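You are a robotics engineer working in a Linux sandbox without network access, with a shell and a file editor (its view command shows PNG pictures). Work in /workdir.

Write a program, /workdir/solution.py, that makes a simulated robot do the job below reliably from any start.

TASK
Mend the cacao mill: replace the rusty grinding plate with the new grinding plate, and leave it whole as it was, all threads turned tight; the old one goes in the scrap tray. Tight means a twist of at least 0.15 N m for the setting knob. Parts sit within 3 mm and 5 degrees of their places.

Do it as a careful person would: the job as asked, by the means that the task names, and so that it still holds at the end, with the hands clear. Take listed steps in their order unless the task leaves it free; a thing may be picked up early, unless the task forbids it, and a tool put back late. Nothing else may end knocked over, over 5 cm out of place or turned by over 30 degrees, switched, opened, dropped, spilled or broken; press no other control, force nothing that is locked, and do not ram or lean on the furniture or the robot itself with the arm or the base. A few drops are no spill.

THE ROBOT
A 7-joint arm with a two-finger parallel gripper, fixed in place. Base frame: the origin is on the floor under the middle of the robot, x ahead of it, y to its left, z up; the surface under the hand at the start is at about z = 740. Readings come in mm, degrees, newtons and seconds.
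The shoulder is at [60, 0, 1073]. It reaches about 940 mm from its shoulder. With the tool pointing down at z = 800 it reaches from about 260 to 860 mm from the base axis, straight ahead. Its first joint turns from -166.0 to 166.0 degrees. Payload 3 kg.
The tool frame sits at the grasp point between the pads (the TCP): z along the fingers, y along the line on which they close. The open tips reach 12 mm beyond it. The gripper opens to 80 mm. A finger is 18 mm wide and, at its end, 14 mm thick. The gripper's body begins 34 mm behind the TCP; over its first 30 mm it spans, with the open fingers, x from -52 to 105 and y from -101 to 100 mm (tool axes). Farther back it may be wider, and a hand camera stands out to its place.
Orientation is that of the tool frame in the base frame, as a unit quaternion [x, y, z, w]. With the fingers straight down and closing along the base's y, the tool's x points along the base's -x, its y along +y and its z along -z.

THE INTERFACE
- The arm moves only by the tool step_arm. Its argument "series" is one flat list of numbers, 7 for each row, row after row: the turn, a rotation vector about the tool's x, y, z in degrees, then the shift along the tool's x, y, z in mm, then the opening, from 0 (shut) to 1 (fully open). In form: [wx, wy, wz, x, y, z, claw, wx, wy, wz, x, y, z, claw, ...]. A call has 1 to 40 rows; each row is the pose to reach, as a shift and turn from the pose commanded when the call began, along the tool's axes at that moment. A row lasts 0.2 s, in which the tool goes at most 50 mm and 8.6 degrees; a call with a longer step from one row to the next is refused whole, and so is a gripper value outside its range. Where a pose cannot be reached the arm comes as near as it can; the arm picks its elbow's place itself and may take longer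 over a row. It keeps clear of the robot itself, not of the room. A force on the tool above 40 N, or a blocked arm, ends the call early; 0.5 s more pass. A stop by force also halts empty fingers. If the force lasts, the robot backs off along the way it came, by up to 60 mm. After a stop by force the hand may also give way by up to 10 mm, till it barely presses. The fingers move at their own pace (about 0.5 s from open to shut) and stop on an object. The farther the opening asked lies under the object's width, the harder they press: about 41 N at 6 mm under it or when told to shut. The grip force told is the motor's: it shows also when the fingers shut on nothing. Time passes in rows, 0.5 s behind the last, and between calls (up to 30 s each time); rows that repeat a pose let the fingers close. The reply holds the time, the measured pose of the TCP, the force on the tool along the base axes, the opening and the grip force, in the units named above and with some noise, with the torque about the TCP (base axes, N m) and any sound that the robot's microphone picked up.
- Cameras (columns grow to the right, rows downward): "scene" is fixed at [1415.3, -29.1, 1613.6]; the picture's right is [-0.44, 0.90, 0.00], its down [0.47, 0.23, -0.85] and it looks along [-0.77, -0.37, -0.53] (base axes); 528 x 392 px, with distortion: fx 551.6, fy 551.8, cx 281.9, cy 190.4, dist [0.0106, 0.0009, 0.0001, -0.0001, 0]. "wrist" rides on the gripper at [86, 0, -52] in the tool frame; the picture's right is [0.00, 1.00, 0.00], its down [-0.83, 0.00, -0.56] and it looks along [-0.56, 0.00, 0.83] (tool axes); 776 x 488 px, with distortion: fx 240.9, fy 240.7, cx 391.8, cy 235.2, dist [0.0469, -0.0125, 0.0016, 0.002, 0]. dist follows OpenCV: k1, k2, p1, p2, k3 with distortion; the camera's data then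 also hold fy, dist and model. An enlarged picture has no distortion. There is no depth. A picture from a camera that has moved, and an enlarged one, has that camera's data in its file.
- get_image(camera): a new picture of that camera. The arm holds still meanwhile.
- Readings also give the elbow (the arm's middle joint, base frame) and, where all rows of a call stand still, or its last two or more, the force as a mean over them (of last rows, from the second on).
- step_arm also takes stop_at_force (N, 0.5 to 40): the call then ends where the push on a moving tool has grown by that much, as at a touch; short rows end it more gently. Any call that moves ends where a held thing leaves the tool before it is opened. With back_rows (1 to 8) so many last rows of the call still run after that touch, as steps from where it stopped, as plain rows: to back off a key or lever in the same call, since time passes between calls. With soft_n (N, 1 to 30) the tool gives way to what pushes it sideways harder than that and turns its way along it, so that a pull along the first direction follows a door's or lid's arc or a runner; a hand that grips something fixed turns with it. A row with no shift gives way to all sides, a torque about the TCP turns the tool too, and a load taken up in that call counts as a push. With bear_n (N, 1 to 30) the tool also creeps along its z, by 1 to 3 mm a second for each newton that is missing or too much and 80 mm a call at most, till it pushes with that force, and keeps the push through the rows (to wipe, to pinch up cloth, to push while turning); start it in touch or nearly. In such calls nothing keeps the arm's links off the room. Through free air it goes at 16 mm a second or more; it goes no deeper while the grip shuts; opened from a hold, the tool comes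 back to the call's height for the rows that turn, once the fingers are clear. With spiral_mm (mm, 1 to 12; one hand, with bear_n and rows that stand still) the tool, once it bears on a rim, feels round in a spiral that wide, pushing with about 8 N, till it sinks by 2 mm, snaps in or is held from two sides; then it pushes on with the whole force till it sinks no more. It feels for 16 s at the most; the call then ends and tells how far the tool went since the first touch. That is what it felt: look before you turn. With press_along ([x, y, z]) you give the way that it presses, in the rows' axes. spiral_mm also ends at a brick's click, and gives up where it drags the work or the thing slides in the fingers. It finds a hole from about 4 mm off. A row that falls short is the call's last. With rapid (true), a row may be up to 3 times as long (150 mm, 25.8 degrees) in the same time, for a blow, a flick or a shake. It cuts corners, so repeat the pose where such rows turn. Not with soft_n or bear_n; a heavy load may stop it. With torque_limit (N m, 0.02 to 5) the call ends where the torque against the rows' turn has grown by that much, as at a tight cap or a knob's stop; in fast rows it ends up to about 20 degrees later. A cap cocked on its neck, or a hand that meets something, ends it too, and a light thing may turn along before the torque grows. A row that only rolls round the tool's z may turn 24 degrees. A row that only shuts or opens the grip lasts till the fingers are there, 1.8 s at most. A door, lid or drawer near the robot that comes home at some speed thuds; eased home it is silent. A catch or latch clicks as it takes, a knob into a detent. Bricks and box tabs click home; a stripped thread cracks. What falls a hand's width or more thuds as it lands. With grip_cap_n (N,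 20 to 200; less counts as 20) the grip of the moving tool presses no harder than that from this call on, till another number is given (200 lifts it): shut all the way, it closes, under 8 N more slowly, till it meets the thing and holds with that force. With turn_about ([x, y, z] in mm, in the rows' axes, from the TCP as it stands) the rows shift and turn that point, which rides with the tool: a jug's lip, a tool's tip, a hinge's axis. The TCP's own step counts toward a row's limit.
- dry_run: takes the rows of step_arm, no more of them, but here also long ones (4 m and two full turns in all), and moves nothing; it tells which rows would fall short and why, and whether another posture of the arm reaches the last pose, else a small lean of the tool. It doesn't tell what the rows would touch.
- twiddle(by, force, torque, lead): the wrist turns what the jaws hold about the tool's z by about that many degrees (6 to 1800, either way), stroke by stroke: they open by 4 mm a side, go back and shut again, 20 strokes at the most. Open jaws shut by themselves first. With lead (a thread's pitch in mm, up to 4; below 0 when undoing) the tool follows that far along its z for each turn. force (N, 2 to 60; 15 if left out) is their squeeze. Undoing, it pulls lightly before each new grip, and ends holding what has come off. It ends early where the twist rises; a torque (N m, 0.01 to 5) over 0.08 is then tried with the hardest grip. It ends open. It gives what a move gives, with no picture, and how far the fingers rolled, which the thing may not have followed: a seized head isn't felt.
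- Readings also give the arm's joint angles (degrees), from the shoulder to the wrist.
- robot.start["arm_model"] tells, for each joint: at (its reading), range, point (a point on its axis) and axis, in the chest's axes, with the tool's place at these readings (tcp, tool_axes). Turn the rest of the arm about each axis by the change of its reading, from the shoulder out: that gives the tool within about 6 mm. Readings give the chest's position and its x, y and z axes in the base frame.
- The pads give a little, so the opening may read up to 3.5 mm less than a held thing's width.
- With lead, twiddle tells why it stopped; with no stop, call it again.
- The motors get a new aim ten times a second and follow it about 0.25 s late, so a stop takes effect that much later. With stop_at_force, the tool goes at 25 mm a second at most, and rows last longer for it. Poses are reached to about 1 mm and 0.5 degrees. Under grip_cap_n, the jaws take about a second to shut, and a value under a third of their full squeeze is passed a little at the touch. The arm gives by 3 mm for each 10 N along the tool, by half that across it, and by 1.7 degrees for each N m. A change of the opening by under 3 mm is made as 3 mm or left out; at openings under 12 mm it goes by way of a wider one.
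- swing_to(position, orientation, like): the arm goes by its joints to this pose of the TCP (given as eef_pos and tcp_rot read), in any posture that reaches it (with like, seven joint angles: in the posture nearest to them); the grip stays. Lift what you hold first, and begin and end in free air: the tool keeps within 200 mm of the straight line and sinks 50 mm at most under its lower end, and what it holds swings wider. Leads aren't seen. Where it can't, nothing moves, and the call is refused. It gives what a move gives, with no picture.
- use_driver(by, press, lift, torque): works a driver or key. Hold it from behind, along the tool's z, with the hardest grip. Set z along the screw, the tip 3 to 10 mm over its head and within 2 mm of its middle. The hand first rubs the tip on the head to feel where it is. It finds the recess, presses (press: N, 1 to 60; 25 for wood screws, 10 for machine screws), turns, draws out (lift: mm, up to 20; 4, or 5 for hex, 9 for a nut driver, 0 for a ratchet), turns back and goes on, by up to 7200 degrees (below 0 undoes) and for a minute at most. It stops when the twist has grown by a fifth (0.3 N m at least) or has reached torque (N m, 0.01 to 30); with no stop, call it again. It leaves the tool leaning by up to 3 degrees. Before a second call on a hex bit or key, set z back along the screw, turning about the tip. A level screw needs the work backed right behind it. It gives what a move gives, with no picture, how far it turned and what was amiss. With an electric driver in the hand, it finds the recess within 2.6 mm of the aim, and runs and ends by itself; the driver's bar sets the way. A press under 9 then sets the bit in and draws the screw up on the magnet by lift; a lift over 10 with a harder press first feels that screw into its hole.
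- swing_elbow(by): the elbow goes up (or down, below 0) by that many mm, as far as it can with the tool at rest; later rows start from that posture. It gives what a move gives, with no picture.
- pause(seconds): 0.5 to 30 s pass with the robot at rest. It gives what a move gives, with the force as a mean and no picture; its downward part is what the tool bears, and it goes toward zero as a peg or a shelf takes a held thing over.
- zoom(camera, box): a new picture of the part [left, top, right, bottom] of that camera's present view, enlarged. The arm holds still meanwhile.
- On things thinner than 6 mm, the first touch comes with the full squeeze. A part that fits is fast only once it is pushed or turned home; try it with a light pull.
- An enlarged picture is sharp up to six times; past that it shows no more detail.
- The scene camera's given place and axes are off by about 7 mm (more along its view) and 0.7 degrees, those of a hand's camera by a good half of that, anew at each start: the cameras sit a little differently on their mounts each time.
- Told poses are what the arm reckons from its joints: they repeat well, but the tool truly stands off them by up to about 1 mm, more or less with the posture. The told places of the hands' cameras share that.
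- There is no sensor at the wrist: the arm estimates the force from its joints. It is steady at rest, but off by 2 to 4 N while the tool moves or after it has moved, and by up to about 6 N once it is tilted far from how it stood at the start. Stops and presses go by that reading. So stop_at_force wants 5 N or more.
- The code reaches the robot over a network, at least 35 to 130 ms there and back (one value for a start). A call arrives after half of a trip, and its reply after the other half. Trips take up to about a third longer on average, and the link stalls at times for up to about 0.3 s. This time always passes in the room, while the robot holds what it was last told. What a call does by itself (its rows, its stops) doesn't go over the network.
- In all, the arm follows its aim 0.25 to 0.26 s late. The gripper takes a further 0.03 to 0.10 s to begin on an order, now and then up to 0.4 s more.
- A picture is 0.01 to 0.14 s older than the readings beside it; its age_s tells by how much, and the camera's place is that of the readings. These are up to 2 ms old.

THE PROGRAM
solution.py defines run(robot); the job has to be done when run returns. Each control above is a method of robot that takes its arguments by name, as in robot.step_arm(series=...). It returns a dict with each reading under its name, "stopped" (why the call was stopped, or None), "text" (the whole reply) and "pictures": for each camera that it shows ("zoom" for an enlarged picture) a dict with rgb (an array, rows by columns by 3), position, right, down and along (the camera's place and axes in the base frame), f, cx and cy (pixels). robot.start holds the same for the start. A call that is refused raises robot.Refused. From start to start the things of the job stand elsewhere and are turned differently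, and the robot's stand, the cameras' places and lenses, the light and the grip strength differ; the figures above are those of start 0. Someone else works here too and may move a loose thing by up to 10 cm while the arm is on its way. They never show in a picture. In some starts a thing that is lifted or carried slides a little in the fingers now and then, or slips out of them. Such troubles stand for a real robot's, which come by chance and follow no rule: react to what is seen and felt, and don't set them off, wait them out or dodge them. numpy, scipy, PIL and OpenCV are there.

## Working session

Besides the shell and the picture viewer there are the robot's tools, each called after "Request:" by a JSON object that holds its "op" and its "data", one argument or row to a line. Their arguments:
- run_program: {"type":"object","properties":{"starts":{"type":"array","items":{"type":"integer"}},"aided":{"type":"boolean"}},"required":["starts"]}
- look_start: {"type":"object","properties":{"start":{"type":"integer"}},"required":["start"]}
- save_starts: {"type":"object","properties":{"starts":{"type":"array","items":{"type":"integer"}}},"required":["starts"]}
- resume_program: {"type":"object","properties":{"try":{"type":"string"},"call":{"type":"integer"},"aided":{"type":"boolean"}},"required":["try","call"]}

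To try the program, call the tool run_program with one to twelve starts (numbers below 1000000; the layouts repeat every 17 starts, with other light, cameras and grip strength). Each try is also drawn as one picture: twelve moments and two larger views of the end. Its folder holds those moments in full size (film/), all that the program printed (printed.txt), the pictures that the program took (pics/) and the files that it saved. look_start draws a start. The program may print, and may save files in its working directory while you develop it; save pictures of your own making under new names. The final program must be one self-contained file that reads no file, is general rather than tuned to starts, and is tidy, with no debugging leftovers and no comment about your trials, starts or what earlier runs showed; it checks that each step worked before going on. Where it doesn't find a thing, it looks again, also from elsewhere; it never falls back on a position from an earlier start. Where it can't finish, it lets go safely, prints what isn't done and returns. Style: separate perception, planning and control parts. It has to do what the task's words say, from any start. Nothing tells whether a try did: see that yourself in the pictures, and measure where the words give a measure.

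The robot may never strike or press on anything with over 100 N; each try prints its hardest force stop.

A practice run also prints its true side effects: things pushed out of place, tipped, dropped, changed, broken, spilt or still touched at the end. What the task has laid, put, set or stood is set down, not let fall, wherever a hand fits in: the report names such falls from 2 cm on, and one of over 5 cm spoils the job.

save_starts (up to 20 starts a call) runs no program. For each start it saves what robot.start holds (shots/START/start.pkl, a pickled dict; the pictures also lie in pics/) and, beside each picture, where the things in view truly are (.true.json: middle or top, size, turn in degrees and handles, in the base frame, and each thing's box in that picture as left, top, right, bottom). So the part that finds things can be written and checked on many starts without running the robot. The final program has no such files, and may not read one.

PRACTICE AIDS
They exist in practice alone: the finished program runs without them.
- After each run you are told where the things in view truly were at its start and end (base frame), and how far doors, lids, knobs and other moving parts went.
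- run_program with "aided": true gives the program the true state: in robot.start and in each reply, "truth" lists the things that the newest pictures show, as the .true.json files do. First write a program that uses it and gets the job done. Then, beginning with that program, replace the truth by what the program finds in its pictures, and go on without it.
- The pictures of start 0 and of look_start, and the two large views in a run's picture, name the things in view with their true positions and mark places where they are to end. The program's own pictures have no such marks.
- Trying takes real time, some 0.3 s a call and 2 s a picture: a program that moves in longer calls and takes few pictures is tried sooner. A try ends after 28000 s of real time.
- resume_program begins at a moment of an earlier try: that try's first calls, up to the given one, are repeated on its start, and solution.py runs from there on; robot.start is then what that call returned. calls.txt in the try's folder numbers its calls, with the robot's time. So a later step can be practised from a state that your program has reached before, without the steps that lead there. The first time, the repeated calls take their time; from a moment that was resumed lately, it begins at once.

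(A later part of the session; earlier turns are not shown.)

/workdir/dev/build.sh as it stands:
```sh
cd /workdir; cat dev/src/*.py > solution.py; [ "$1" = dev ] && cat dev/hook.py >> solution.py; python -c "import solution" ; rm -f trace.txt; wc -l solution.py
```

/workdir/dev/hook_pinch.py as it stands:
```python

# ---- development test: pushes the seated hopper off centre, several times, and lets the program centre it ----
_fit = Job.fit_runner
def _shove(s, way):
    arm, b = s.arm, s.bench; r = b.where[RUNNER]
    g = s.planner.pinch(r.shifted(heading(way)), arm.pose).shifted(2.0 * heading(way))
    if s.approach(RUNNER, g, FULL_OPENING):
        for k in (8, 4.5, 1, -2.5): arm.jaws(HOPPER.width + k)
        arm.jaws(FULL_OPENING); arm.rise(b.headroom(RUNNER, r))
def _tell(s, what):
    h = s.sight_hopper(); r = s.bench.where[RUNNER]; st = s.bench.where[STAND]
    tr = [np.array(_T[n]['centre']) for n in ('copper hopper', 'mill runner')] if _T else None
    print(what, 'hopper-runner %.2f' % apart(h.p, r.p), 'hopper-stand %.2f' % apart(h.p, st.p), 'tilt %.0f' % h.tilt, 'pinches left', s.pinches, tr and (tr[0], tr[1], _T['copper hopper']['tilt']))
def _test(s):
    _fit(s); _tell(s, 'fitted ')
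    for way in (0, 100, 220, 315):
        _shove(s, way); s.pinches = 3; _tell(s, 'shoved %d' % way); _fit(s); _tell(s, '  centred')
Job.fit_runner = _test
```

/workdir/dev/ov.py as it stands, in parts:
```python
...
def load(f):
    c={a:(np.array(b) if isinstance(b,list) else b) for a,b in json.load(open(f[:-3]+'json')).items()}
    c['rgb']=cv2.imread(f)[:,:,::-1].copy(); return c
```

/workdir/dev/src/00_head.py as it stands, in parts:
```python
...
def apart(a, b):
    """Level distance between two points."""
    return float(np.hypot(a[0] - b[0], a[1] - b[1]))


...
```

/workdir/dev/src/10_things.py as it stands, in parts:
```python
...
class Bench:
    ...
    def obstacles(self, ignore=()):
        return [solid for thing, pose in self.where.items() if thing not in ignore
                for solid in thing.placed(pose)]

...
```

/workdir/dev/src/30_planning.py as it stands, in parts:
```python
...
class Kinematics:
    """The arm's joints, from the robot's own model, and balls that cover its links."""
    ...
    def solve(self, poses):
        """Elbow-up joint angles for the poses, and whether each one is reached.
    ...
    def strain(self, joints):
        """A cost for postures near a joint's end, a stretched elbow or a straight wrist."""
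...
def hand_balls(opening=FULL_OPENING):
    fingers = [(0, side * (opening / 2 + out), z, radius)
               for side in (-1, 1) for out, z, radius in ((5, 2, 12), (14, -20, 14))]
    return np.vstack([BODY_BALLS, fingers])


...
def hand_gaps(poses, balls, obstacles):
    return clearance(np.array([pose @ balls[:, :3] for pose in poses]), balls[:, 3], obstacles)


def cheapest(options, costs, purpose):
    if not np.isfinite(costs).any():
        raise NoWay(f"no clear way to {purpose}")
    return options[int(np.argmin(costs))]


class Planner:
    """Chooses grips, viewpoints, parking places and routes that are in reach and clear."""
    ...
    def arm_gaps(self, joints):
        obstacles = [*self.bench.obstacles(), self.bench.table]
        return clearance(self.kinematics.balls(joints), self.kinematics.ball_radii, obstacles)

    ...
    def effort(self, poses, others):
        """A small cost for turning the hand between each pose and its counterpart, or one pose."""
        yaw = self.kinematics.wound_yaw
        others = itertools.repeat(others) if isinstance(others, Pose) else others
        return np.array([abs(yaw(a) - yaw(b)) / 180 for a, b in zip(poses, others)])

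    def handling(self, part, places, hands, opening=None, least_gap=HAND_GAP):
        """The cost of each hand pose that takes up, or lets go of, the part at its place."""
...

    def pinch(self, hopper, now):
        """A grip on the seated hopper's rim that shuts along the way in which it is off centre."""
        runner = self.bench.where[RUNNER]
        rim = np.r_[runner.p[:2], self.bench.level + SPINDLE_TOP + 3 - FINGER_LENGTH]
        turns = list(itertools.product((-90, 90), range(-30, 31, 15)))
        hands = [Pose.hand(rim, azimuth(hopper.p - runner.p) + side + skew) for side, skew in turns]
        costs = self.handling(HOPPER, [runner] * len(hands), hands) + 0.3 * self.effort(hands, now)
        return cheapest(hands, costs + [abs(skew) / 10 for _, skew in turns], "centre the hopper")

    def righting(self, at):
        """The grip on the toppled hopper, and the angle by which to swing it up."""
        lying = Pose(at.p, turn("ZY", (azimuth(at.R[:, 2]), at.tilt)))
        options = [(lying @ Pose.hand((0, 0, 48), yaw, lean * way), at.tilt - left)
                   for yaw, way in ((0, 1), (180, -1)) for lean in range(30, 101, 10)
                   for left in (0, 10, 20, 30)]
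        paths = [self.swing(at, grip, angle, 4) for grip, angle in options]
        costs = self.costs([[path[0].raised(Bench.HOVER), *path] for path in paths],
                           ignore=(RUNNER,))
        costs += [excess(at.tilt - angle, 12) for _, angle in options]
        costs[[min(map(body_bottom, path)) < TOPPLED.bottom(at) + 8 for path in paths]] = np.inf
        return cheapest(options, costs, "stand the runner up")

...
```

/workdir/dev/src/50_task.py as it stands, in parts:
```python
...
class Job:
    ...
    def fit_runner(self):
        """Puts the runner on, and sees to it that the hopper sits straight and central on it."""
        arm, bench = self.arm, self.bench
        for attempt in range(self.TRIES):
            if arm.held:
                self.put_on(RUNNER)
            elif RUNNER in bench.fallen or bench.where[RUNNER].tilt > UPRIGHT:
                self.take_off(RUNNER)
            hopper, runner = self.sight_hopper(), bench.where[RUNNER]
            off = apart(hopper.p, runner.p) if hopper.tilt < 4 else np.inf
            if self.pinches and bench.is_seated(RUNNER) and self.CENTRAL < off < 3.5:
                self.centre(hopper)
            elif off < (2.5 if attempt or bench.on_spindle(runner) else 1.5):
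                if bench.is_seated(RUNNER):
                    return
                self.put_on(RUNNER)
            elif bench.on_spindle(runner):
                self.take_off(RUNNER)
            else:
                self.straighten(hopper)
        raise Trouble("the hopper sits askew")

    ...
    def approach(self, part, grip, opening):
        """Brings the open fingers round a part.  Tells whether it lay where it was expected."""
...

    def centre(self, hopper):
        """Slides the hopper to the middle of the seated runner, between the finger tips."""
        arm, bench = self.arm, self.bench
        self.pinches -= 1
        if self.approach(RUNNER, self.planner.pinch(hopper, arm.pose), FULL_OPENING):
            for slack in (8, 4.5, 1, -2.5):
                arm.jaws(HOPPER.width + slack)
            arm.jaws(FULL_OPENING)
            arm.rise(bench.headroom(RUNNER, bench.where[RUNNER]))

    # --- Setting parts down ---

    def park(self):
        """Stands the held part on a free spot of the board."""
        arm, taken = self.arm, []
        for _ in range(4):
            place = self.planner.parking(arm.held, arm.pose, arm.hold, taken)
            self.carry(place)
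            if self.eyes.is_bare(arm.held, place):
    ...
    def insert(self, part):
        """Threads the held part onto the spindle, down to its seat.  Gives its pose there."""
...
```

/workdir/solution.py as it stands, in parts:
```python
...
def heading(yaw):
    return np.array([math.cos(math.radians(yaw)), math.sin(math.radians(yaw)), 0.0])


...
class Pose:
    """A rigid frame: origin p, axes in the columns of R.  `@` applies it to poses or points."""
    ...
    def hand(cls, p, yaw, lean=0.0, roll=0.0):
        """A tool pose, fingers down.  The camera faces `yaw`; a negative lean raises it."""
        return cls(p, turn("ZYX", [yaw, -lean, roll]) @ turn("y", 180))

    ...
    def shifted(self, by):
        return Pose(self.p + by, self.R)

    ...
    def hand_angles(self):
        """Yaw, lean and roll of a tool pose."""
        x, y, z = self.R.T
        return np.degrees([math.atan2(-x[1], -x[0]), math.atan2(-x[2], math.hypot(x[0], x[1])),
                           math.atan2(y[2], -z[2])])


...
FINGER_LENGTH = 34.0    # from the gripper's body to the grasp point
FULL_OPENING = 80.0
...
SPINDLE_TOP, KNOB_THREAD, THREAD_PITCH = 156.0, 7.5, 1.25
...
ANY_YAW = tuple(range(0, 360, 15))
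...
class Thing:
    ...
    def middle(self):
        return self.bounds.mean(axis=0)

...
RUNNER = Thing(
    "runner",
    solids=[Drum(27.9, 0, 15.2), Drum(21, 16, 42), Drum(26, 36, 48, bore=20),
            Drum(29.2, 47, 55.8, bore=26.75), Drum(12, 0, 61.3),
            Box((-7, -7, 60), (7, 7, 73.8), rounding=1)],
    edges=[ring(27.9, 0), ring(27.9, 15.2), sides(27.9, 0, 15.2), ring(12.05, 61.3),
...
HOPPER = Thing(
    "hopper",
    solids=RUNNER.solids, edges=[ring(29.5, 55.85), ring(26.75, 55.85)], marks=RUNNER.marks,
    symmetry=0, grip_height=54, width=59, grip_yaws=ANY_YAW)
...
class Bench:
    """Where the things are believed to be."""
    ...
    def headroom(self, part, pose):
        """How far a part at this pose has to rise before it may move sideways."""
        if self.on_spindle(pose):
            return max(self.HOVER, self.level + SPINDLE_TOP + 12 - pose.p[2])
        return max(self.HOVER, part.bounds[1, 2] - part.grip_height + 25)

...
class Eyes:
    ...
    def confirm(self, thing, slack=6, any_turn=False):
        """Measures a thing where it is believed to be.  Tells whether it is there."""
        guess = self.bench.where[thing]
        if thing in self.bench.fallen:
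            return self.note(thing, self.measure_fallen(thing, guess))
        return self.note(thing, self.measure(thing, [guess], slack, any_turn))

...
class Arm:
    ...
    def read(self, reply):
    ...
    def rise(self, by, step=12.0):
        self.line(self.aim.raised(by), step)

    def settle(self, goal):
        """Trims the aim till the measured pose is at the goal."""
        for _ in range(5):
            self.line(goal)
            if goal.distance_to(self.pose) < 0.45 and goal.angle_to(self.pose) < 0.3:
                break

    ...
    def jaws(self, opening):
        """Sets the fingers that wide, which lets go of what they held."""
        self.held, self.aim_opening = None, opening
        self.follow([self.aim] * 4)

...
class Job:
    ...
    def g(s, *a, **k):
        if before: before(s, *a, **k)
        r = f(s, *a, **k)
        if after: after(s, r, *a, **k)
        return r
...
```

```bash
cd /workdir && python3 - <<'EOF'
import pickle,numpy as np
for n in (613,615,603,606,609):
    L=pickle.load(open(f'runs/067_start{n}/log.pkl','rb')); seq=[]
    for e in L[8:]:
        t=e['truth'].get('mill runner')
        if t and (not seq or seq[-1][0]!=t['yaw']): seq.append((t['yaw'],e['tag']))
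    print(n,' '.join('%g(%s)'%x for x in seq))
EOF
python3 - <<'EOF'
import os; os.chdir('/workdir')
def sub(f,a,b):
    s=open(f).read(); assert s.count(a)==1,(f,a); open(f,'w').write(s.replace(a,b))
def swap(f,a,b,new):
    s=open(f).read(); i=s.index(a); j=s.index(b,i); open(f,'w').write(s[:i]+new+s[j:])
T='dev/src/50_task.py'; P='dev/src/30_planning.py'
sub(T,'self.centre(hopper)','self.centre_hopper()')
swap(T,'    def centre(self, hopper):','    # --- Setting parts down','''    def centre_hopper(self):
        """Takes the seated hopper between the finger tips and slides it to the runner's middle."""
        arm, bench = self.arm, self.bench
        self.pinches -= 1
        if self.approach(RUNNER, self.planner.pinch(arm.pose), FULL_OPENING):
            for slack in (8, 4.5, 1, -2.5):
                arm.jaws(HOPPER.width + slack)
            hopper = self.eyes.confirm(RUNNER) and self.eyes.hopper(bench.where[RUNNER])
            if hopper:
                arm.settle(arm.pose.shifted((bench.where[RUNNER].p - hopper.p) * (1, 1, 0)))
            arm.jaws(FULL_OPENING)
            arm.rise(bench.headroom(RUNNER, bench.where[RUNNER]))

''')
swap(P,'    def pinch(self, hopper, now):','    def righting','''    def pinch(self, now):
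        """A grip on the seated hopper's rim, with the gripper's body just clear of the spindle."""
        runner = self.bench.where[RUNNER]
        rim = np.r_[runner.p[:2], self.bench.level + SPINDLE_TOP + 3 - FINGER_LENGTH]
        hands = [Pose.hand(rim, yaw) for yaw in ANY_YAW]
        costs = self.handling(HOPPER, [runner] * len(hands), hands) + self.effort(hands, now)
        return cheapest(hands, costs, "centre the hopper")

''')
swap('dev/hook_pinch.py','    g = s.planner.pinch','def _tell','''    if s.approach(RUNNER, s.planner.pinch(arm.pose), FULL_OPENING):
        for k in (8, 4.5, 1, -2.5): arm.jaws(HOPPER.width + k)
        s.eyes.confirm(RUNNER); h = s.eyes.hopper(b.where[RUNNER])
        arm.settle(arm.pose.shifted((b.where[RUNNER].p - h.p) * (1, 1, 0) + 2.3 * heading(way)))
        arm.jaws(FULL_OPENING); arm.rise(b.headroom(RUNNER, r))
''')
sub('dev/hook_pinch.py',"_T['copper hopper']['tilt']","_T['mill runner']['yaw']")
EOF
cd /workdir; sh dev/build.sh; awk 'length>100' dev/src/*.py
python3 -B - <<'EOF'
# is a pinch in reach on every layout?
import sys,glob,pickle,os,numpy as np
sys.path.insert(0,'/workdir'); import solution as S
BY={t.name:t for t in (S.KNOB,S.CRANK,S.RUNNER,S.OLD_PLATE,S.NEW_PLATE,S.TRAY,S.STAND,S.LEAFLET)}; seen={}
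for d in sorted(glob.glob('/workdir/runs/0[3-6]*'),reverse=True):
    n=int(d.split('start')[-1])
    if n%17 in seen or not os.path.exists(d+'/log.pkl'): continue
    try:
        L=pickle.load(open(d+'/log.pkl','rb'))
        st=pickle.load(open(d+'/rec.pkl','rb'))[0] if os.path.exists(d+'/rec.pkl') else pickle.load(open(f'/workdir/shots/{n%17}/start.pkl','rb'))
        e=[x for x in L if not x['held'] and x['board'] is not None and all(k in x['where'] for k in('new plate','runner','crank')) and x['where']['new plate'][0][2]>790 and x['where']['runner'][0][2]>805 and x['where']['crank'][0][2]<800][0]
    except Exception as ex: continue
    b=S.Bench(); b.where={BY[k]:S.Pose(*P) for k,P in e['where'].items()}; b.level,b.board=e['level'],e['board']
    p=S.Planner(S.Kinematics(st),b); r=b.where[S.RUNNER]; hands=[S.Pose.hand(np.r_[r.p[:2],b.level+125],y) for y in S.ANY_YAW]
    c=p.handling(S.HOPPER,[r]*24,hands); seen[n%17]=(n,int(np.isfinite(c).sum()),round(c.min(),1))
print(sorted(seen.items()))
EOF
sh dev/build.sh dev; cat dev/hook_pinch.py >> solution.py; python3 -c "import ast;ast.parse(open('solution.py').read())"
```

```text
613 90(t45) 89(t631) 90(t636) 89(t650) 88(t683) 91(t688) 89(t1048)
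615 -135(t32) -133(t527) -134(t527) -133(t551) -131(t812)
603 -45(t31) -44(t486) -43(t512)
606 180(t34) -180(t112) 180(t373) 179(t496) -178(t500) -179(t818)
609 -135(t31) -133(t526)
2214 solution.py
[(0, (612, 21, np.float64(0.5))), (1, (613, 20, np.float64(0.5))), (3, (615, 21, np.float64(0.5))), (5, (600, 0, np.float64(inf))), (6, (516, 21, np.float64(0.5))), (7, (415, 20, np.float64(0.5))), (8, (603, 20, np.float64(0.5))), (9, (400, 21, np.float64(0.5))), (10, (435, 21, np.float64(0.5))), (11, (606, 21, np.float64(2.8))), (12, (437, 21, np.float64(0.5))), (13, (115, 21, np.float64(0.5))), (14, (609, 20, np.float64(0.5))), (15, (525, 21, np.float64(3.4)))]
2325 solution.py
```

Request:
{"op": "run_program", "data": {
  "starts": [613,600,603,610],
  "aided": true
}}

```text
start 613: the program ran to its end; ended at 1230 s after 679 calls; force stops 0; side effects: none; picture: runs/068_start613/film.png
truly, at the start (base frame, mm): grinding plate middle [638.0, 185.0, 755.0], turned -44.0 degrees; mill runner middle [783.0, 95.0, 851.0], turned 90.0 degrees; copper hopper middle [783.0, 95.0, 850.0], turned 90.0 degrees; mill crank middle [783.0, 135.0, 898.0], turned 90.0 degrees; setting knob middle [783.0, 95.0, 905.0], turned 90.0 degrees; rusty grinding plate middle [783.0, 95.0, 806.0], turned 90.0 degrees; scrap top [823.0, 375.0, 756.0], turned 90.0 degrees; leaflet middle [469.0, 210.0, 873.0], turned 91.0 degrees
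truly, at the end (base frame, mm): grinding plate middle [783.0, 94.0, 806.0], turned -90.0 degrees; mill runner middle [782.0, 94.0, 851.0], turned 91.0 degrees; copper hopper middle [782.0, 94.0, 850.0], turned 91.0 degrees; mill crank middle [783.0, 133.0, 899.0], turned 89.0 degrees; setting knob middle [783.0, 95.0, 904.0], turned 77.0 degrees; rusty grinding plate middle [805.0, 375.0, 764.0], turned -159.0 degrees; scrap top [823.0, 375.0, 756.0], turned 90.0 degrees; cacao mill stand middle [783.0, 95.0, 830.0], turned 90.0 degrees; cacao mill work board middle [823.0, 95.0, 746.0], turned 90.0 degrees; leaflet middle [469.0, 210.0, 873.0], turned 91.0 degrees
Done: find the mill, the tray and the new plate
Done: unscrew the setting knob
Done: take off the crank
Done: take off the runner and hopper
Setback: the rusty plate needs a new grip to reach the tray
Done: put the rusty plate in the scrap tray
Done: fit the new plate
fitted  hopper-runner 0.51 hopper-stand 0.85 tilt 0 pinches left 3 (array([782.,  94., 850.]), array([783.,  94., 851.]), 91.0)
shoved 0 hopper-runner 2.44 hopper-stand 2.27 tilt 0 pinches left 3 (array([785.,  94., 850.]), array([783.,  94., 851.]), 91.0)
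  centred hopper-runner 0.43 hopper-stand 1.06 tilt 0 pinches left 2 (array([782.,  94., 850.]), array([783.,  94., 851.]), 91.0)
shoved 100 hopper-runner 2.13 hopper-stand 1.61 tilt 0 pinches left 3 (array([782.,  97., 850.]), array([783.,  94., 851.]), 91.0)
  centred hopper-runner 0.35 hopper-stand 0.43 tilt 0 pinches left 2 (array([782.,  95., 850.]), array([783.,  94., 851.]), 91.0)
shoved 220 hopper-runner 1.95 hopper-stand 2.78 tilt 0 pinches left 3 (array([781.,  93., 850.]), array([782.,  94., 851.]), 91.0)
  centred hopper-runner 0.13 hopper-stand 0.99 tilt 0 pinches left 2 (array([782.,  94., 850.]), array([782.,  94., 851.]), 91.0)
shoved 315 hopper-runner 1.50 hopper-stand 1.71 tilt 0 pinches left 3 (array([783.,  94., 850.]), array([782.,  94., 851.]), 91.0)
  centred hopper-runner 0.30 hopper-stand 0.63 tilt 0 pinches left 2 (array([782.,  95., 850.]), array([782.,  94., 851.]), 91.0)
Done: fit the runner and hopper
Done: fit the crank
Done: screw the setting knob tight
Done: see that the rusty plate is still in the tray

start 600: the program ran to its end; ended at 670 s after 342 calls; force stops 0; side effects: none; picture: runs/068_start600/film.png
truly, at the start (base frame, mm): grinding plate middle [650.0, 492.0, 758.0], turned 13.0 degrees; mill runner middle [517.0, 655.0, 851.0], turned -90.0 degrees; copper hopper middle [517.0, 655.0, 850.0], turned -90.0 degrees; mill crank middle [517.0, 615.0, 898.0], turned -90.0 degrees; setting knob middle [517.0, 655.0, 905.0], turned -90.0 degrees; rusty grinding plate middle [517.0, 655.0, 806.0], turned -90.0 degrees; scrap top [477.0, 375.0, 756.0], turned -90.0 degrees; scrap tray middle [477.0, 375.0, 762.0], turned -90.0 degrees; folded teal t-shirt middle [463.0, 82.0, 771.0], turned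 -89.0 degrees; folded white t-shirt middle [461.0, 85.0, 750.0], turned -91.0 degrees
truly, at the end (base frame, mm): grinding plate middle [517.0, 654.0, 806.0], turned 0.0 degrees; mill runner middle [517.0, 655.0, 851.0], turned -88.0 degrees; copper hopper middle [517.0, 654.0, 850.0], turned -88.0 degrees; mill crank middle [457.0, 514.0, 775.0], turned 0.0 degrees; setting knob middle [357.0, 615.0, 764.0], turned 143.0 degrees; rusty grinding plate middle [476.0, 391.0, 764.0], turned -140.0 degrees; scrap top [477.0, 375.0, 756.0], turned -90.0 degrees; cacao mill stand middle [517.0, 655.0, 830.0], turned -90.0 degrees; cacao mill work board middle [477.0, 655.0, 746.0], turned -90.0 degrees; leaflet middle [838.0, 618.0, 873.0], turned -83.0 degrees; scrap tray middle [477.0, 375.0, 762.0], turned -90.0 degrees
Done: find the mill, the tray and the new plate
Done: unscrew the setting knob
Done: take off the crank
Done: take off the runner and hopper
Done: put the rusty plate in the scrap tray
Done: fit the new plate
fitted  hopper-runner 0.39 hopper-stand 0.86 tilt 0 pinches left 3 (array([517., 654., 850.]), array([517., 655., 851.]), -88.0)
Setback: no clear way to centre the hopper
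fitted  hopper-runner 0.37 hopper-stand 1.01 tilt 0 pinches left 3 (array([517., 654., 850.]), array([517., 655., 851.]), -88.0)
Setback: no clear way to centre the hopper
fitted  hopper-runner 0.34 hopper-stand 1.00 tilt 0 pinches left 3 (array([517., 654., 850.]), array([517., 655., 851.]), -88.0)
Setback: no clear way to centre the hopper
fitted  hopper-runner 0.36 hopper-stand 1.01 tilt 0 pinches left 3 (array([517., 654., 850.]), array([517., 655., 851.]), -88.0)
Setback: no clear way to centre the hopper
fitted  hopper-runner 0.39 hopper-stand 1.01 tilt 0 pinches left 3 (array([517., 654., 850.]), array([517., 655., 851.]), -88.0)
Setback: no clear way to centre the hopper
fitted  hopper-runner 0.35 hopper-stand 1.00 tilt 0 pinches left 3 (array([517., 654., 850.]), array([517., 655., 851.]), -88.0)
Setback: no clear way to centre the hopper
fitted  hopper-runner 0.37 hopper-stand 1.01 tilt 0 pinches left 3 (array([517., 654., 850.]), array([517., 655., 851.]), -88.0)
Setback: no clear way to centre the hopper
fitted  hopper-runner 0.39 hopper-stand 1.00 tilt 0 pinches left 3 (array([517., 654., 850.]), array([517., 655., 851.]), -88.0)
Setback: no clear way to centre the hopper
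Stopped: too many setbacks
Not done: fit the runner and hopper; fit the crank; screw the setting knob tight; see that the rusty plate is still in the tray

start 603: the program ran to its end; ended at 1000 s after 544 calls; force stops 0; side effects: none; picture: runs/068_start603/film.png
truly, at the start (base frame, mm): grinding plate middle [370.0, 575.0, 760.0], turned 169.0 degrees; mill runner middle [150.0, 652.0, 851.0], turned -45.0 degrees; copper hopper middle [150.0, 652.0, 850.0], turned -45.0 degrees; mill crank middle [178.0, 624.0, 898.0], turned -45.0 degrees; setting knob middle [150.0, 652.0, 905.0], turned -45.0 degrees; rusty grinding plate middle [150.0, 652.0, 806.0], turned -45.0 degrees; scrap top [320.0, 426.0, 756.0], turned -45.0 degrees
truly, at the end (base frame, mm): grinding plate middle [149.0, 652.0, 806.0], turned -135.0 degrees; mill runner middle [150.0, 652.0, 851.0], turned -43.0 degrees; copper hopper middle [151.0, 652.0, 850.0], turned -44.0 degrees; mill crank middle [178.0, 624.0, 899.0], turned -45.0 degrees; setting knob middle [150.0, 652.0, 904.0], turned 112.0 degrees; rusty grinding plate middle [307.0, 437.0, 764.0], turned -40.0 degrees; scrap top [320.0, 426.0, 756.0], turned -45.0 degrees; cacao mill stand middle [150.0, 652.0, 830.0], turned -45.0 degrees; cacao mill work board middle [121.0, 624.0, 746.0], turned -45.0 degrees; scrap tray middle [320.0, 426.0, 762.0], turned -45.0 degrees
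Done: find the mill, the tray and the new plate
Done: unscrew the setting knob
Done: take off the crank
Done: take off the runner and hopper
Done: put the rusty plate in the scrap tray
Done: fit the new plate
fitted  hopper-runner 0.40 hopper-stand 0.51 tilt 0 pinches left 3 (array([149., 652., 850.]), array([149., 652., 851.]), -43.0)
shoved 0 hopper-runner 1.88 hopper-stand 1.59 tilt 0 pinches left 3 (array([151., 653., 850.]), array([149., 652., 851.]), -43.0)
  centred hopper-runner 0.66 hopper-stand 0.35 tilt 0 pinches left 2 (array([150., 652., 850.]), array([149., 652., 851.]), -43.0)
shoved 100 hopper-runner 1.58 hopper-stand 1.64 tilt 0 pinches left 3 (array([150., 654., 850.]), array([149., 652., 851.]), -43.0)
  centred hopper-runner 0.62 hopper-stand 1.06 tilt 0 pinches left 2 (array([148., 653., 850.]), array([149., 652., 851.]), -43.0)
shoved 220 hopper-runner 2.26 hopper-stand 2.58 tilt 0 pinches left 3 (array([147., 651., 850.]), array([149., 652., 851.]), -43.0)
  centred hopper-runner 0.51 hopper-stand 1.05 tilt 0 pinches left 2 (array([149., 653., 850.]), array([149., 652., 851.]), -43.0)
shoved 315 hopper-runner 0.62 hopper-stand 0.33 tilt 0 pinches left 3 (array([150., 652., 850.]), array([149., 652., 851.]), -43.0)
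  centred hopper-runner 0.70 hopper-stand 0.35 tilt 0 pinches left 3 (array([150., 652., 850.]), array([149., 652., 851.]), -43.0)
Done: fit the runner and hopper
Done: fit the crank
Done: screw the setting knob tight
Done: see that the rusty plate is still in the tray

start 610: the program ran to its end; ended at 1084 s after 576 calls; force stops 0; side effects: none; picture: runs/068_start610/film.png
truly, at the start (base frame, mm): grinding plate middle [570.0, -486.0, 760.0], turned 84.0 degrees; mill runner middle [705.0, -467.0, 851.0], turned 180.0 degrees; copper hopper middle [705.0, -467.0, 850.0], turned -180.0 degrees; mill crank middle [665.0, -467.0, 898.0], turned 180.0 degrees; setting knob middle [705.0, -467.0, 905.0], turned -180.0 degrees; rusty grinding plate middle [705.0, -467.0, 806.0], turned 180.0 degrees; scrap top [425.0, -427.0, 756.0], turned -180.0 degrees; scrap tray middle [425.0, -427.0, 762.0], turned -180.0 degrees; folded teal t-shirt middle [132.0, -413.0, 771.0], turned -179.0 degrees; folded white t-shirt middle [135.0, -411.0, 750.0], turned 179.0 degrees
truly, at the end (base frame, mm): grinding plate middle [704.0, -467.0, 806.0], turned 89.0 degrees; mill runner middle [704.0, -467.0, 851.0], turned -179.0 degrees; copper hopper middle [704.0, -468.0, 850.0], turned -179.0 degrees; mill crank middle [665.0, -467.0, 899.0], turned 179.0 degrees; setting knob middle [703.0, -468.0, 904.0], turned 151.0 degrees; rusty grinding plate middle [441.0, -427.0, 764.0], turned 80.0 degrees; scrap top [425.0, -427.0, 756.0], turned 180.0 degrees; cacao mill stand middle [703.0, -468.0, 830.0], turned 179.0 degrees; cacao mill work board middle [705.0, -427.0, 746.0], turned 180.0 degrees; leaflet middle [651.0, -744.0, 873.0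], turned 175.0 degrees; scrap tray middle [425.0, -427.0, 762.0], turned 180.0 degrees
Done: find the mill, the tray and the new plate
Done: unscrew the setting knob
Done: take off the crank
Done: take off the runner and hopper
Done: put the rusty plate in the scrap tray
Done: fit the new plate
fitted  hopper-runner 1.01 hopper-stand 0.68 tilt 0 pinches left 3 (array([ 706., -467.,  850.]), array([ 705., -466.,  851.]), -178.0)
shoved 0 hopper-runner 2.18 hopper-stand 2.21 tilt 0 pinches left 3 (array([ 707., -466.,  850.]), array([ 705., -466.,  851.]), -178.0)
  centred hopper-runner 0.22 hopper-stand 0.64 tilt 0 pinches left 2 (array([ 705., -466.,  850.]), array([ 705., -466.,  851.]), -178.0)
shoved 100 hopper-runner 2.15 hopper-stand 2.75 tilt 0 pinches left 3 (array([ 705., -464.,  850.]), array([ 705., -466.,  851.]), -178.0)
  centred hopper-runner 0.02 hopper-stand 0.27 tilt 0 pinches left 2 (array([ 705., -466.,  850.]), array([ 705., -466.,  851.]), -178.0)
shoved 220 hopper-runner 2.25 hopper-stand 1.99 tilt 0 pinches left 3 (array([ 703., -468.,  850.]), array([ 705., -466.,  851.]), -178.0)
  centred hopper-runner 0.13 hopper-stand 0.22 tilt 0 pinches left 2 (array([ 705., -467.,  850.]), array([ 705., -466.,  851.]), -178.0)
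shoved 315 hopper-runner 2.25 hopper-stand 1.79 tilt 0 pinches left 3 (array([ 706., -468.,  850.]), array([ 705., -466.,  851.]), -178.0)
  centred hopper-runner 0.25 hopper-stand 0.44 tilt 0 pinches left 2 (array([ 705., -467.,  850.]), array([ 705., -466.,  851.]), -178.0)
Done: fit the runner and hopper
Done: fit the crank
Done: screw the setting knob tight
Done: see that the rusty plate is still in the tray
```

```bash
cd /workdir; sh dev/build.sh; python3 -B - <<'EOF'
import sys,glob,pickle,os,numpy as np
np.set_printoptions(suppress=True,precision=0,linewidth=200)
sys.path.insert(0,'/workdir'); import solution as S
BY={t.name:t for t in (S.KNOB,S.CRANK,S.RUNNER,S.OLD_PLATE,S.NEW_PLATE,S.TRAY,S.STAND,S.LEAFLET)}
d='/workdir/runs/068_start600'
L=pickle.load(open(d+'/log.pkl','rb')); st=pickle.load(open(d+'/rec.pkl','rb'))[0]; e=L[-1]
b=S.Bench(); b.where={BY[k]:S.Pose(*P) for k,P in e['where'].items()}; b.level,b.board=e['level'],e['board']
k=S.Kinematics(st); p=S.Planner(k,b); r=b.where[S.RUNNER]
print(k.shoulder, r.p, b.level, S.apart(k.shoulder,r.p))
for z in (125,138,162,125+106,138+106):
    hands=[S.Pose.hand(np.r_[r.p[:2],b.level+z],y) for y in S.ANY_YAW[::3]]
    q,ok=k.solve(hands)
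    print(z,'ok',ok.astype(int),'elbow',q[:,3],'strain',k.strain(q),'arm',p.arm_gaps(q),'hand',S.hand_gaps(hands,S.hand_balls(),b.obstacles(b.mill)))
EOF
grep "  at" runs/068_start600/trace.txt | tail -4 | cut -c1-140;  grep "  at" runs/067_start600/trace.txt | tail -4 | cut -c1-140
```

```text
2214 solution.py
[  60.   -0. 1073.] [517. 654. 815.] 752.5878486356074 797.838574167388
125 ok [1 1 1 1 1 1 0 1] elbow [45. 46. 46. 46. 45. 45. 45. 45.] strain [ 1.  1.  1.  1.  1.  1. inf  2.] arm [64. 64. 64. 64. 64. 64. 64. 64.] hand [103. 121. 129. 113. 103. 121. 135. 113.]
138 ok [1 1 1 1 1 1 0 1] elbow [45. 45. 45. 45. 45. 45. 45. 45.] strain [ 1.  1.  1.  1.  1.  1. inf  2.] arm [77. 77. 77. 77. 77. 77. 77. 77.] hand [112. 129. 142. 121. 112. 129. 144. 121.]
162 ok [1 1 1 1 1 1 0 1] elbow [44. 44. 44. 44. 44. 44. 44. 44.] strain [ 1.  1.  1.  1.  1.  1. inf  2.] arm [101. 101. 101. 101. 101. 101. 101. 101.] hand [131. 145. 162. 138. 131. 145. 162. 138.]
231 ok [1 1 1 1 1 1 0 1] elbow [27. 28. 28. 27. 27. 27. 27. 27.] strain [inf inf inf inf inf inf inf inf] arm [170. 170. 170. 170. 170. 170. 170. 170.] hand [190. 200. 213. 196. 190. 200. 213. 196.]
244 ok [1 1 1 1 1 1 0 1] elbow [27. 27. 27. 27. 28. 28. 28. 28.] strain [inf inf inf inf inf inf inf inf] arm [182. 182. 182. 182. 182. 182. 182. 182.] hand [202. 212. 224. 207. 202. 212. 224. 207.]
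 535.6   at [323.5 714.2 916.8] [180.   0.  -0.] q [ 49.  54.  34.  67. -29.  67. -98.] gap 183
 541.1   at [356.8 713.6 875.5] [90. 10.  0.] q [ 53.  51.  19.  76. -15.  47. -16.] gap 139
 563.6   at [515.8 652.4 997.3] [92. 10. -0.] q [ 42.  49.  21.  60. -11.  65. -33.] gap 183
 604.0   at [516.6 653.9 997.5] [92. 10. -0.] q [ 42.  50.  21.  58. -11.  66. -33.] gap 183
 542.5   at [357.7 713.6 874.9] [89. 10. -0.] q [ 54.  50.  18.  76. -13.  46. -17.] gap 139
 562.2   at [516.8 654.2 997.5] [92. 10.  0.] q [ 43.  50.  19.  58.  -9.  66. -34.] gap 183
 586.1   at [518.5 653.4 982.5] [90.  0. -0.] q [ 50.  64.  15.  31. -13.  86. -32.] gap 169
 612.8   at [516.8 653.4 983. ] [94. -0.  0.] q [ 52.  67.  11.  24. -10.  88. -37.] gap 170
```

```bash
cd /workdir; python3 - <<'EOF'
def sub(f,a,b):
    s=open(f).read(); assert s.count(a)==1,(f,a); open(f,'w').write(s.replace(a,b))
P='dev/src/30_planning.py'
sub(P,'''        hands = [Pose.hand(rim, yaw) for yaw in ANY_YAW]
        costs = self.handling(HOPPER, [runner] * len(hands), hands) + self.effort(hands, now)
''','''        hands = [Pose.hand(rim, yaw, lean) for yaw in ANY_YAW for lean in (0, 10, -10)]
        costs = self.handling(HOPPER, [runner] * len(hands), hands) + self.effort(hands, now)
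        costs += [abs(hand.hand_angles[1]) / 10 for hand in hands]
''')
EOF
sh dev/build.sh dev; cat dev/hook_pinch.py >> solution.py; awk 'length>100' dev/src/*.py; python3 -c "import ast;ast.parse(open('solution.py').read())"
```

```text
2326 solution.py
```

Request:
{"op": "run_program", "data": {
  "starts": [600,611,614],
  "aided": true
}}

```text
start 600: the program ran to its end; ended at 1118 s after 592 calls; force stops 0; side effects: none; picture: runs/069_start600/film.png
truly, at the start (base frame, mm): grinding plate middle [650.0, 492.0, 758.0], turned 13.0 degrees; mill runner middle [517.0, 655.0, 851.0], turned -90.0 degrees; copper hopper middle [517.0, 655.0, 850.0], turned -90.0 degrees; mill crank middle [517.0, 615.0, 898.0], turned -90.0 degrees; setting knob middle [517.0, 655.0, 905.0], turned -90.0 degrees; rusty grinding plate middle [517.0, 655.0, 806.0], turned -90.0 degrees; scrap top [477.0, 375.0, 756.0], turned -90.0 degrees; scrap tray middle [477.0, 375.0, 762.0], turned -90.0 degrees; folded teal t-shirt middle [463.0, 82.0, 771.0], turned -89.0 degrees; folded white t-shirt middle [461.0, 85.0, 750.0], turned -91.0 degrees
truly, at the end (base frame, mm): grinding plate middle [517.0, 653.0, 806.0], turned 91.0 degrees; mill runner middle [516.0, 653.0, 851.0], turned -88.0 degrees; copper hopper middle [517.0, 653.0, 850.0], turned -90.0 degrees; mill crank middle [517.0, 614.0, 899.0], turned -90.0 degrees; setting knob middle [517.0, 653.0, 904.0], turned -114.0 degrees; rusty grinding plate middle [477.0, 390.0, 764.0], turned -140.0 degrees; scrap top [477.0, 375.0, 756.0], turned -90.0 degrees; cacao mill stand middle [517.0, 653.0, 830.0], turned -90.0 degrees; cacao mill work board middle [477.0, 655.0, 746.0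], turned -90.0 degrees; scrap tray middle [477.0, 375.0, 762.0], turned -90.0 degrees
Done: find the mill, the tray and the new plate
Done: unscrew the setting knob
Done: take off the crank
Done: take off the runner and hopper
Setback: the rusty plate slipped out of the fingers
Done: put the rusty plate in the scrap tray
Setback: the new plate slipped out of the fingers
Setback: the new plate slipped out of the fingers
Done: fit the new plate
fitted  hopper-runner 0.39 hopper-stand 0.94 tilt 0 pinches left 3 (array([516., 653., 850.]), array([516., 653., 851.]), -88.0)
shoved 0 hopper-runner 2.36 hopper-stand 2.45 tilt 0 pinches left 3 (array([519., 653., 850.]), array([516., 653., 851.]), -88.0)
  centred hopper-runner 0.32 hopper-stand 0.86 tilt 0 pinches left 2 (array([516., 653., 850.]), array([516., 653., 851.]), -88.0)
shoved 100 hopper-runner 0.50 hopper-stand 1.03 tilt 0 pinches left 3 (array([516., 654., 850.]), array([516., 653., 851.]), -88.0)
  centred hopper-runner 0.55 hopper-stand 1.02 tilt 0 pinches left 3 (array([516., 654., 850.]), array([516., 653., 851.]), -88.0)
shoved 220 hopper-runner 1.08 hopper-stand 1.47 tilt 0 pinches left 3 (array([515., 654., 850.]), array([516., 653., 851.]), -88.0)
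  centred hopper-runner 1.11 hopper-stand 1.46 tilt 0 pinches left 3 (array([515., 654., 850.]), array([516., 653., 851.]), -88.0)
shoved 315 hopper-runner 0.99 hopper-stand 1.19 tilt 0 pinches left 3 (array([517., 653., 850.]), array([516., 653., 851.]), -88.0)
  centred hopper-runner 1.01 hopper-stand 1.20 tilt 0 pinches left 3 (array([517., 653., 850.]), array([516., 653., 851.]), -88.0)
Done: fit the runner and hopper
Done: fit the crank
Done: screw the setting knob tight
Done: see that the rusty plate is still in the tray

start 611: the program ran to its end; ended at 1397 s after 722 calls; force stops 0; side effects: none; picture: runs/069_start611/film.png
truly, at the start (base frame, mm): grinding plate middle [783.0, -74.0, 760.0], turned -179.0 degrees; mill runner middle [829.0, 98.0, 851.0], turned -135.0 degrees; copper hopper middle [829.0, 98.0, 850.0], turned -135.0 degrees; mill crank middle [800.0, 69.0, 898.0], turned -135.0 degrees; setting knob middle [829.0, 98.0, 905.0], turned -135.0 degrees; rusty grinding plate middle [829.0, 98.0, 806.0], turned -135.0 degrees; scrap top [602.0, -72.0, 756.0], turned -135.0 degrees
truly, at the end (base frame, mm): grinding plate middle [828.0, 97.0, 806.0], turned -135.0 degrees; mill runner middle [829.0, 98.0, 851.0], turned -134.0 degrees; copper hopper middle [828.0, 99.0, 850.0], turned -133.0 degrees; mill crank middle [801.0, 71.0, 899.0], turned -136.0 degrees; setting knob middle [829.0, 98.0, 904.0], turned -90.0 degrees; rusty grinding plate middle [613.0, -84.0, 764.0], turned 60.0 degrees; scrap top [602.0, -72.0, 756.0], turned -135.0 degrees; cacao mill stand middle [829.0, 98.0, 830.0], turned -135.0 degrees; cacao mill work board middle [800.0, 126.0, 746.0], turned -135.0 degrees;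 leaflet middle [977.0, -164.0, 873.0], turned -123.0 degrees; scrap tray middle [602.0, -72.0, 762.0], turned -135.0 degrees
Done: find the mill, the tray and the new plate
Done: unscrew the setting knob
Setback: the crank slipped out of the fingers
Done: take off the crank
Done: take off the runner and hopper
Done: put the rusty plate in the scrap tray
Setback: the new plate slipped out of the fingers
Done: fit the new plate
fitted  hopper-runner 0.46 hopper-stand 0.35 tilt 0 pinches left 3 (array([829.,  98., 850.]), array([828.,  98., 851.]), -133.0)
shoved 0 hopper-runner 1.78 hopper-stand 1.90 tilt 0 pinches left 3 (array([830.,  99., 850.]), array([828.,  98., 851.]), -133.0)
  centred hopper-runner 0.68 hopper-stand 1.19 tilt 0 pinches left 2 (array([829.,  99., 850.]), array([828.,  98., 851.]), -133.0)
shoved 100 hopper-runner 2.09 hopper-stand 3.08 tilt 0 pinches left 3 (array([828., 101., 850.]), array([828.,  98., 851.]), -133.0)
  centred hopper-runner 0.19 hopper-stand 0.83 tilt 0 pinches left 2 (array([828.,  98., 850.]), array([828.,  98., 851.]), -133.0)
shoved 220 hopper-runner 2.26 hopper-stand 2.14 tilt 0 pinches left 3 (array([826.,  97., 850.]), array([828.,  98., 851.]), -133.0)
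  centred hopper-runner 0.58 hopper-stand 0.77 tilt 0 pinches left 2 (array([828.,  98., 850.]), array([828.,  98., 851.]), -133.0)
shoved 315 hopper-runner 2.07 hopper-stand 1.13 tilt 0 pinches left 3 (array([830.,  97., 850.]), array([828.,  98., 851.]), -133.0)
  centred hopper-runner 0.21 hopper-stand 1.36 tilt 0 pinches left 2 (array([828.,  99., 850.]), array([828.,  98., 851.]), -133.0)
Done: fit the runner and hopper
Setback: the crank slipped out of the fingers
Setback: the crank slipped out of the fingers
Done: fit the crank
Done: screw the setting knob tight
Done: see that the rusty plate is still in the tray

start 614: the program ran to its end; ended at 1118 s after 609 calls; force stops 0; side effects: none; picture: runs/069_start614/film.png
truly, at the start (base frame, mm): grinding plate middle [706.0, 236.0, 760.0], turned -25.0 degrees; mill runner middle [645.0, 369.0, 851.0], turned -45.0 degrees; copper hopper middle [645.0, 369.0, 850.0], turned -45.0 degrees; mill crank middle [673.0, 341.0, 898.0], turned -45.0 degrees; setting knob middle [645.0, 369.0, 905.0], turned -45.0 degrees; rusty grinding plate middle [645.0, 369.0, 806.0], turned -45.0 degrees; scrap top [815.0, 143.0, 756.0], turned -45.0 degrees
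truly, at the end (base frame, mm): grinding plate middle [645.0, 370.0, 806.0], turned 45.0 degrees; mill runner middle [644.0, 369.0, 851.0], turned -44.0 degrees; copper hopper middle [644.0, 369.0, 850.0], turned -44.0 degrees; mill crank middle [672.0, 342.0, 899.0], turned -46.0 degrees; setting knob middle [645.0, 369.0, 904.0], turned 83.0 degrees; rusty grinding plate middle [805.0, 132.0, 764.0], turned -110.0 degrees; scrap top [815.0, 143.0, 756.0], turned -45.0 degrees; cacao mill stand middle [645.0, 369.0, 830.0], turned -45.0 degrees; cacao mill work board middle [617.0, 341.0, 746.0], turned -45.0 degrees; leaflet middle [861.0, 552.0, 873.0], turned -38.0 degrees; scrap tray middle [815.0, 143.0, 762.0], turned -45.0 degrees
Done: find the mill, the tray and the new plate
Done: unscrew the setting knob
Setback: the crank slipped out of the fingers
Done: take off the crank
Done: take off the runner and hopper
Done: put the rusty plate in the scrap tray
Done: fit the new plate
fitted  hopper-runner 0.18 hopper-stand 1.45 tilt 0 pinches left 3 (array([645., 370., 850.]), array([645., 370., 851.]), -44.0)
shoved 0 hopper-runner 2.35 hopper-stand 2.51 tilt 0 pinches left 3 (array([647., 370., 850.]), array([645., 370., 851.]), -44.0)
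  centred hopper-runner 0.26 hopper-stand 1.41 tilt 0 pinches left 2 (array([645., 370., 850.]), array([645., 370., 851.]), -44.0)
shoved 100 hopper-runner 2.19 hopper-stand 3.44 tilt 0 pinches left 3 (array([644., 372., 850.]), array([645., 370., 851.]), -44.0)
  centred hopper-runner 0.21 hopper-stand 1.24 tilt 0 pinches left 2 (array([645., 370., 850.]), array([645., 370., 851.]), -44.0)
shoved 220 hopper-runner 2.34 hopper-stand 1.71 tilt 0 pinches left 3 (array([644., 368., 850.]), array([645., 370., 851.]), -44.0)
  centred hopper-runner 0.13 hopper-stand 1.06 tilt 0 pinches left 2 (array([645., 370., 850.]), array([645., 370., 851.]), -44.0)
shoved 315 hopper-runner 2.28 hopper-stand 1.96 tilt 0 pinches left 3 (array([647., 369., 850.]), array([645., 370., 851.]), -44.0)
  centred hopper-runner 0.74 hopper-stand 1.64 tilt 0 pinches left 2 (array([645., 370., 850.]), array([645., 370., 851.]), -44.0)
Done: fit the runner and hopper
Done: fit the crank
Done: screw the setting knob tight
Done: see that the rusty plate is still in the tray
```

```bash
cd /workdir; sh dev/build.sh; cp -r dev/src dev/src_070; md5sum solution.py; diff dev/solution_065.py solution.py; grep -nE "open\(|pickle|truth|hook|INJECT" solution.py; awk 'length>100' solution.py; python3 -m pyflakes solution.py 2>&1 | head; rm -rf __pycache__
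```

```text
2215 solution.py
7f543829ef331375c3aa289e89c623f8  solution.py
246a247
> FINGER_LENGTH = 34.0    # from the gripper's body to the grasp point
1369a1371,1379
>     def pinch(self, now):
>         """A grip on the seated hopper's rim, with the gripper's body just clear of the spindle."""
>         runner = self.bench.where[RUNNER]
>         rim = np.r_[runner.p[:2], self.bench.level + SPINDLE_TOP + 3 - FINGER_LENGTH]
>         hands = [Pose.hand(rim, yaw, lean) for yaw in ANY_YAW for lean in (0, 10, -10)]
>         costs = self.handling(HOPPER, [runner] * len(hands), hands) + self.effort(hands, now)
>         costs += [abs(hand.hand_angles[1]) / 10 for hand in hands]
>         return cheapest(hands, costs, "centre the hopper")
> 
1642a1653
>     CENTRAL = 1.2           # how far the hopper may be off the runner, which has play of its own
1649a1661
>         self.pinches = 3    # the tries that are left for centring the hopper
1756c1768
<         """Puts the runner on, and sees to it that the hopper sits straight on it."""
---
>         """Puts the runner on, and sees to it that the hopper sits straight and central on it."""
1764,1765c1776,1779
<             leeway = 2.5 if attempt or bench.on_spindle(runner) else 1.5
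<             if hopper.tilt < 4 and apart(hopper.p, runner.p) < leeway:
---
>             off = apart(hopper.p, runner.p) if hopper.tilt < 4 else np.inf
>             if self.pinches and bench.is_seated(RUNNER) and self.CENTRAL < off < 3.5:
>                 self.centre_hopper()
>             elif off < (2.5 if attempt or bench.on_spindle(runner) else 1.5):
2099a2114,2126
> 
>     def centre_hopper(self):
>         """Takes the seated hopper between the finger tips and slides it to the runner's middle."""
>         arm, bench = self.arm, self.bench
>         self.pinches -= 1
>         if self.approach(RUNNER, self.planner.pinch(arm.pose), FULL_OPENING):
>             for slack in (8, 4.5, 1, -2.5):
>                 arm.jaws(HOPPER.width + slack)
>             hopper = self.eyes.confirm(RUNNER) and self.eyes.hopper(bench.where[RUNNER])
>             if hopper:
>                 arm.settle(arm.pose.shifted((bench.where[RUNNER].p - hopper.p) * (1, 1, 0)))
>             arm.jaws(FULL_OPENING)
>             arm.rise(bench.headroom(RUNNER, bench.where[RUNNER]))
python3.13: No module named pyflakes
```

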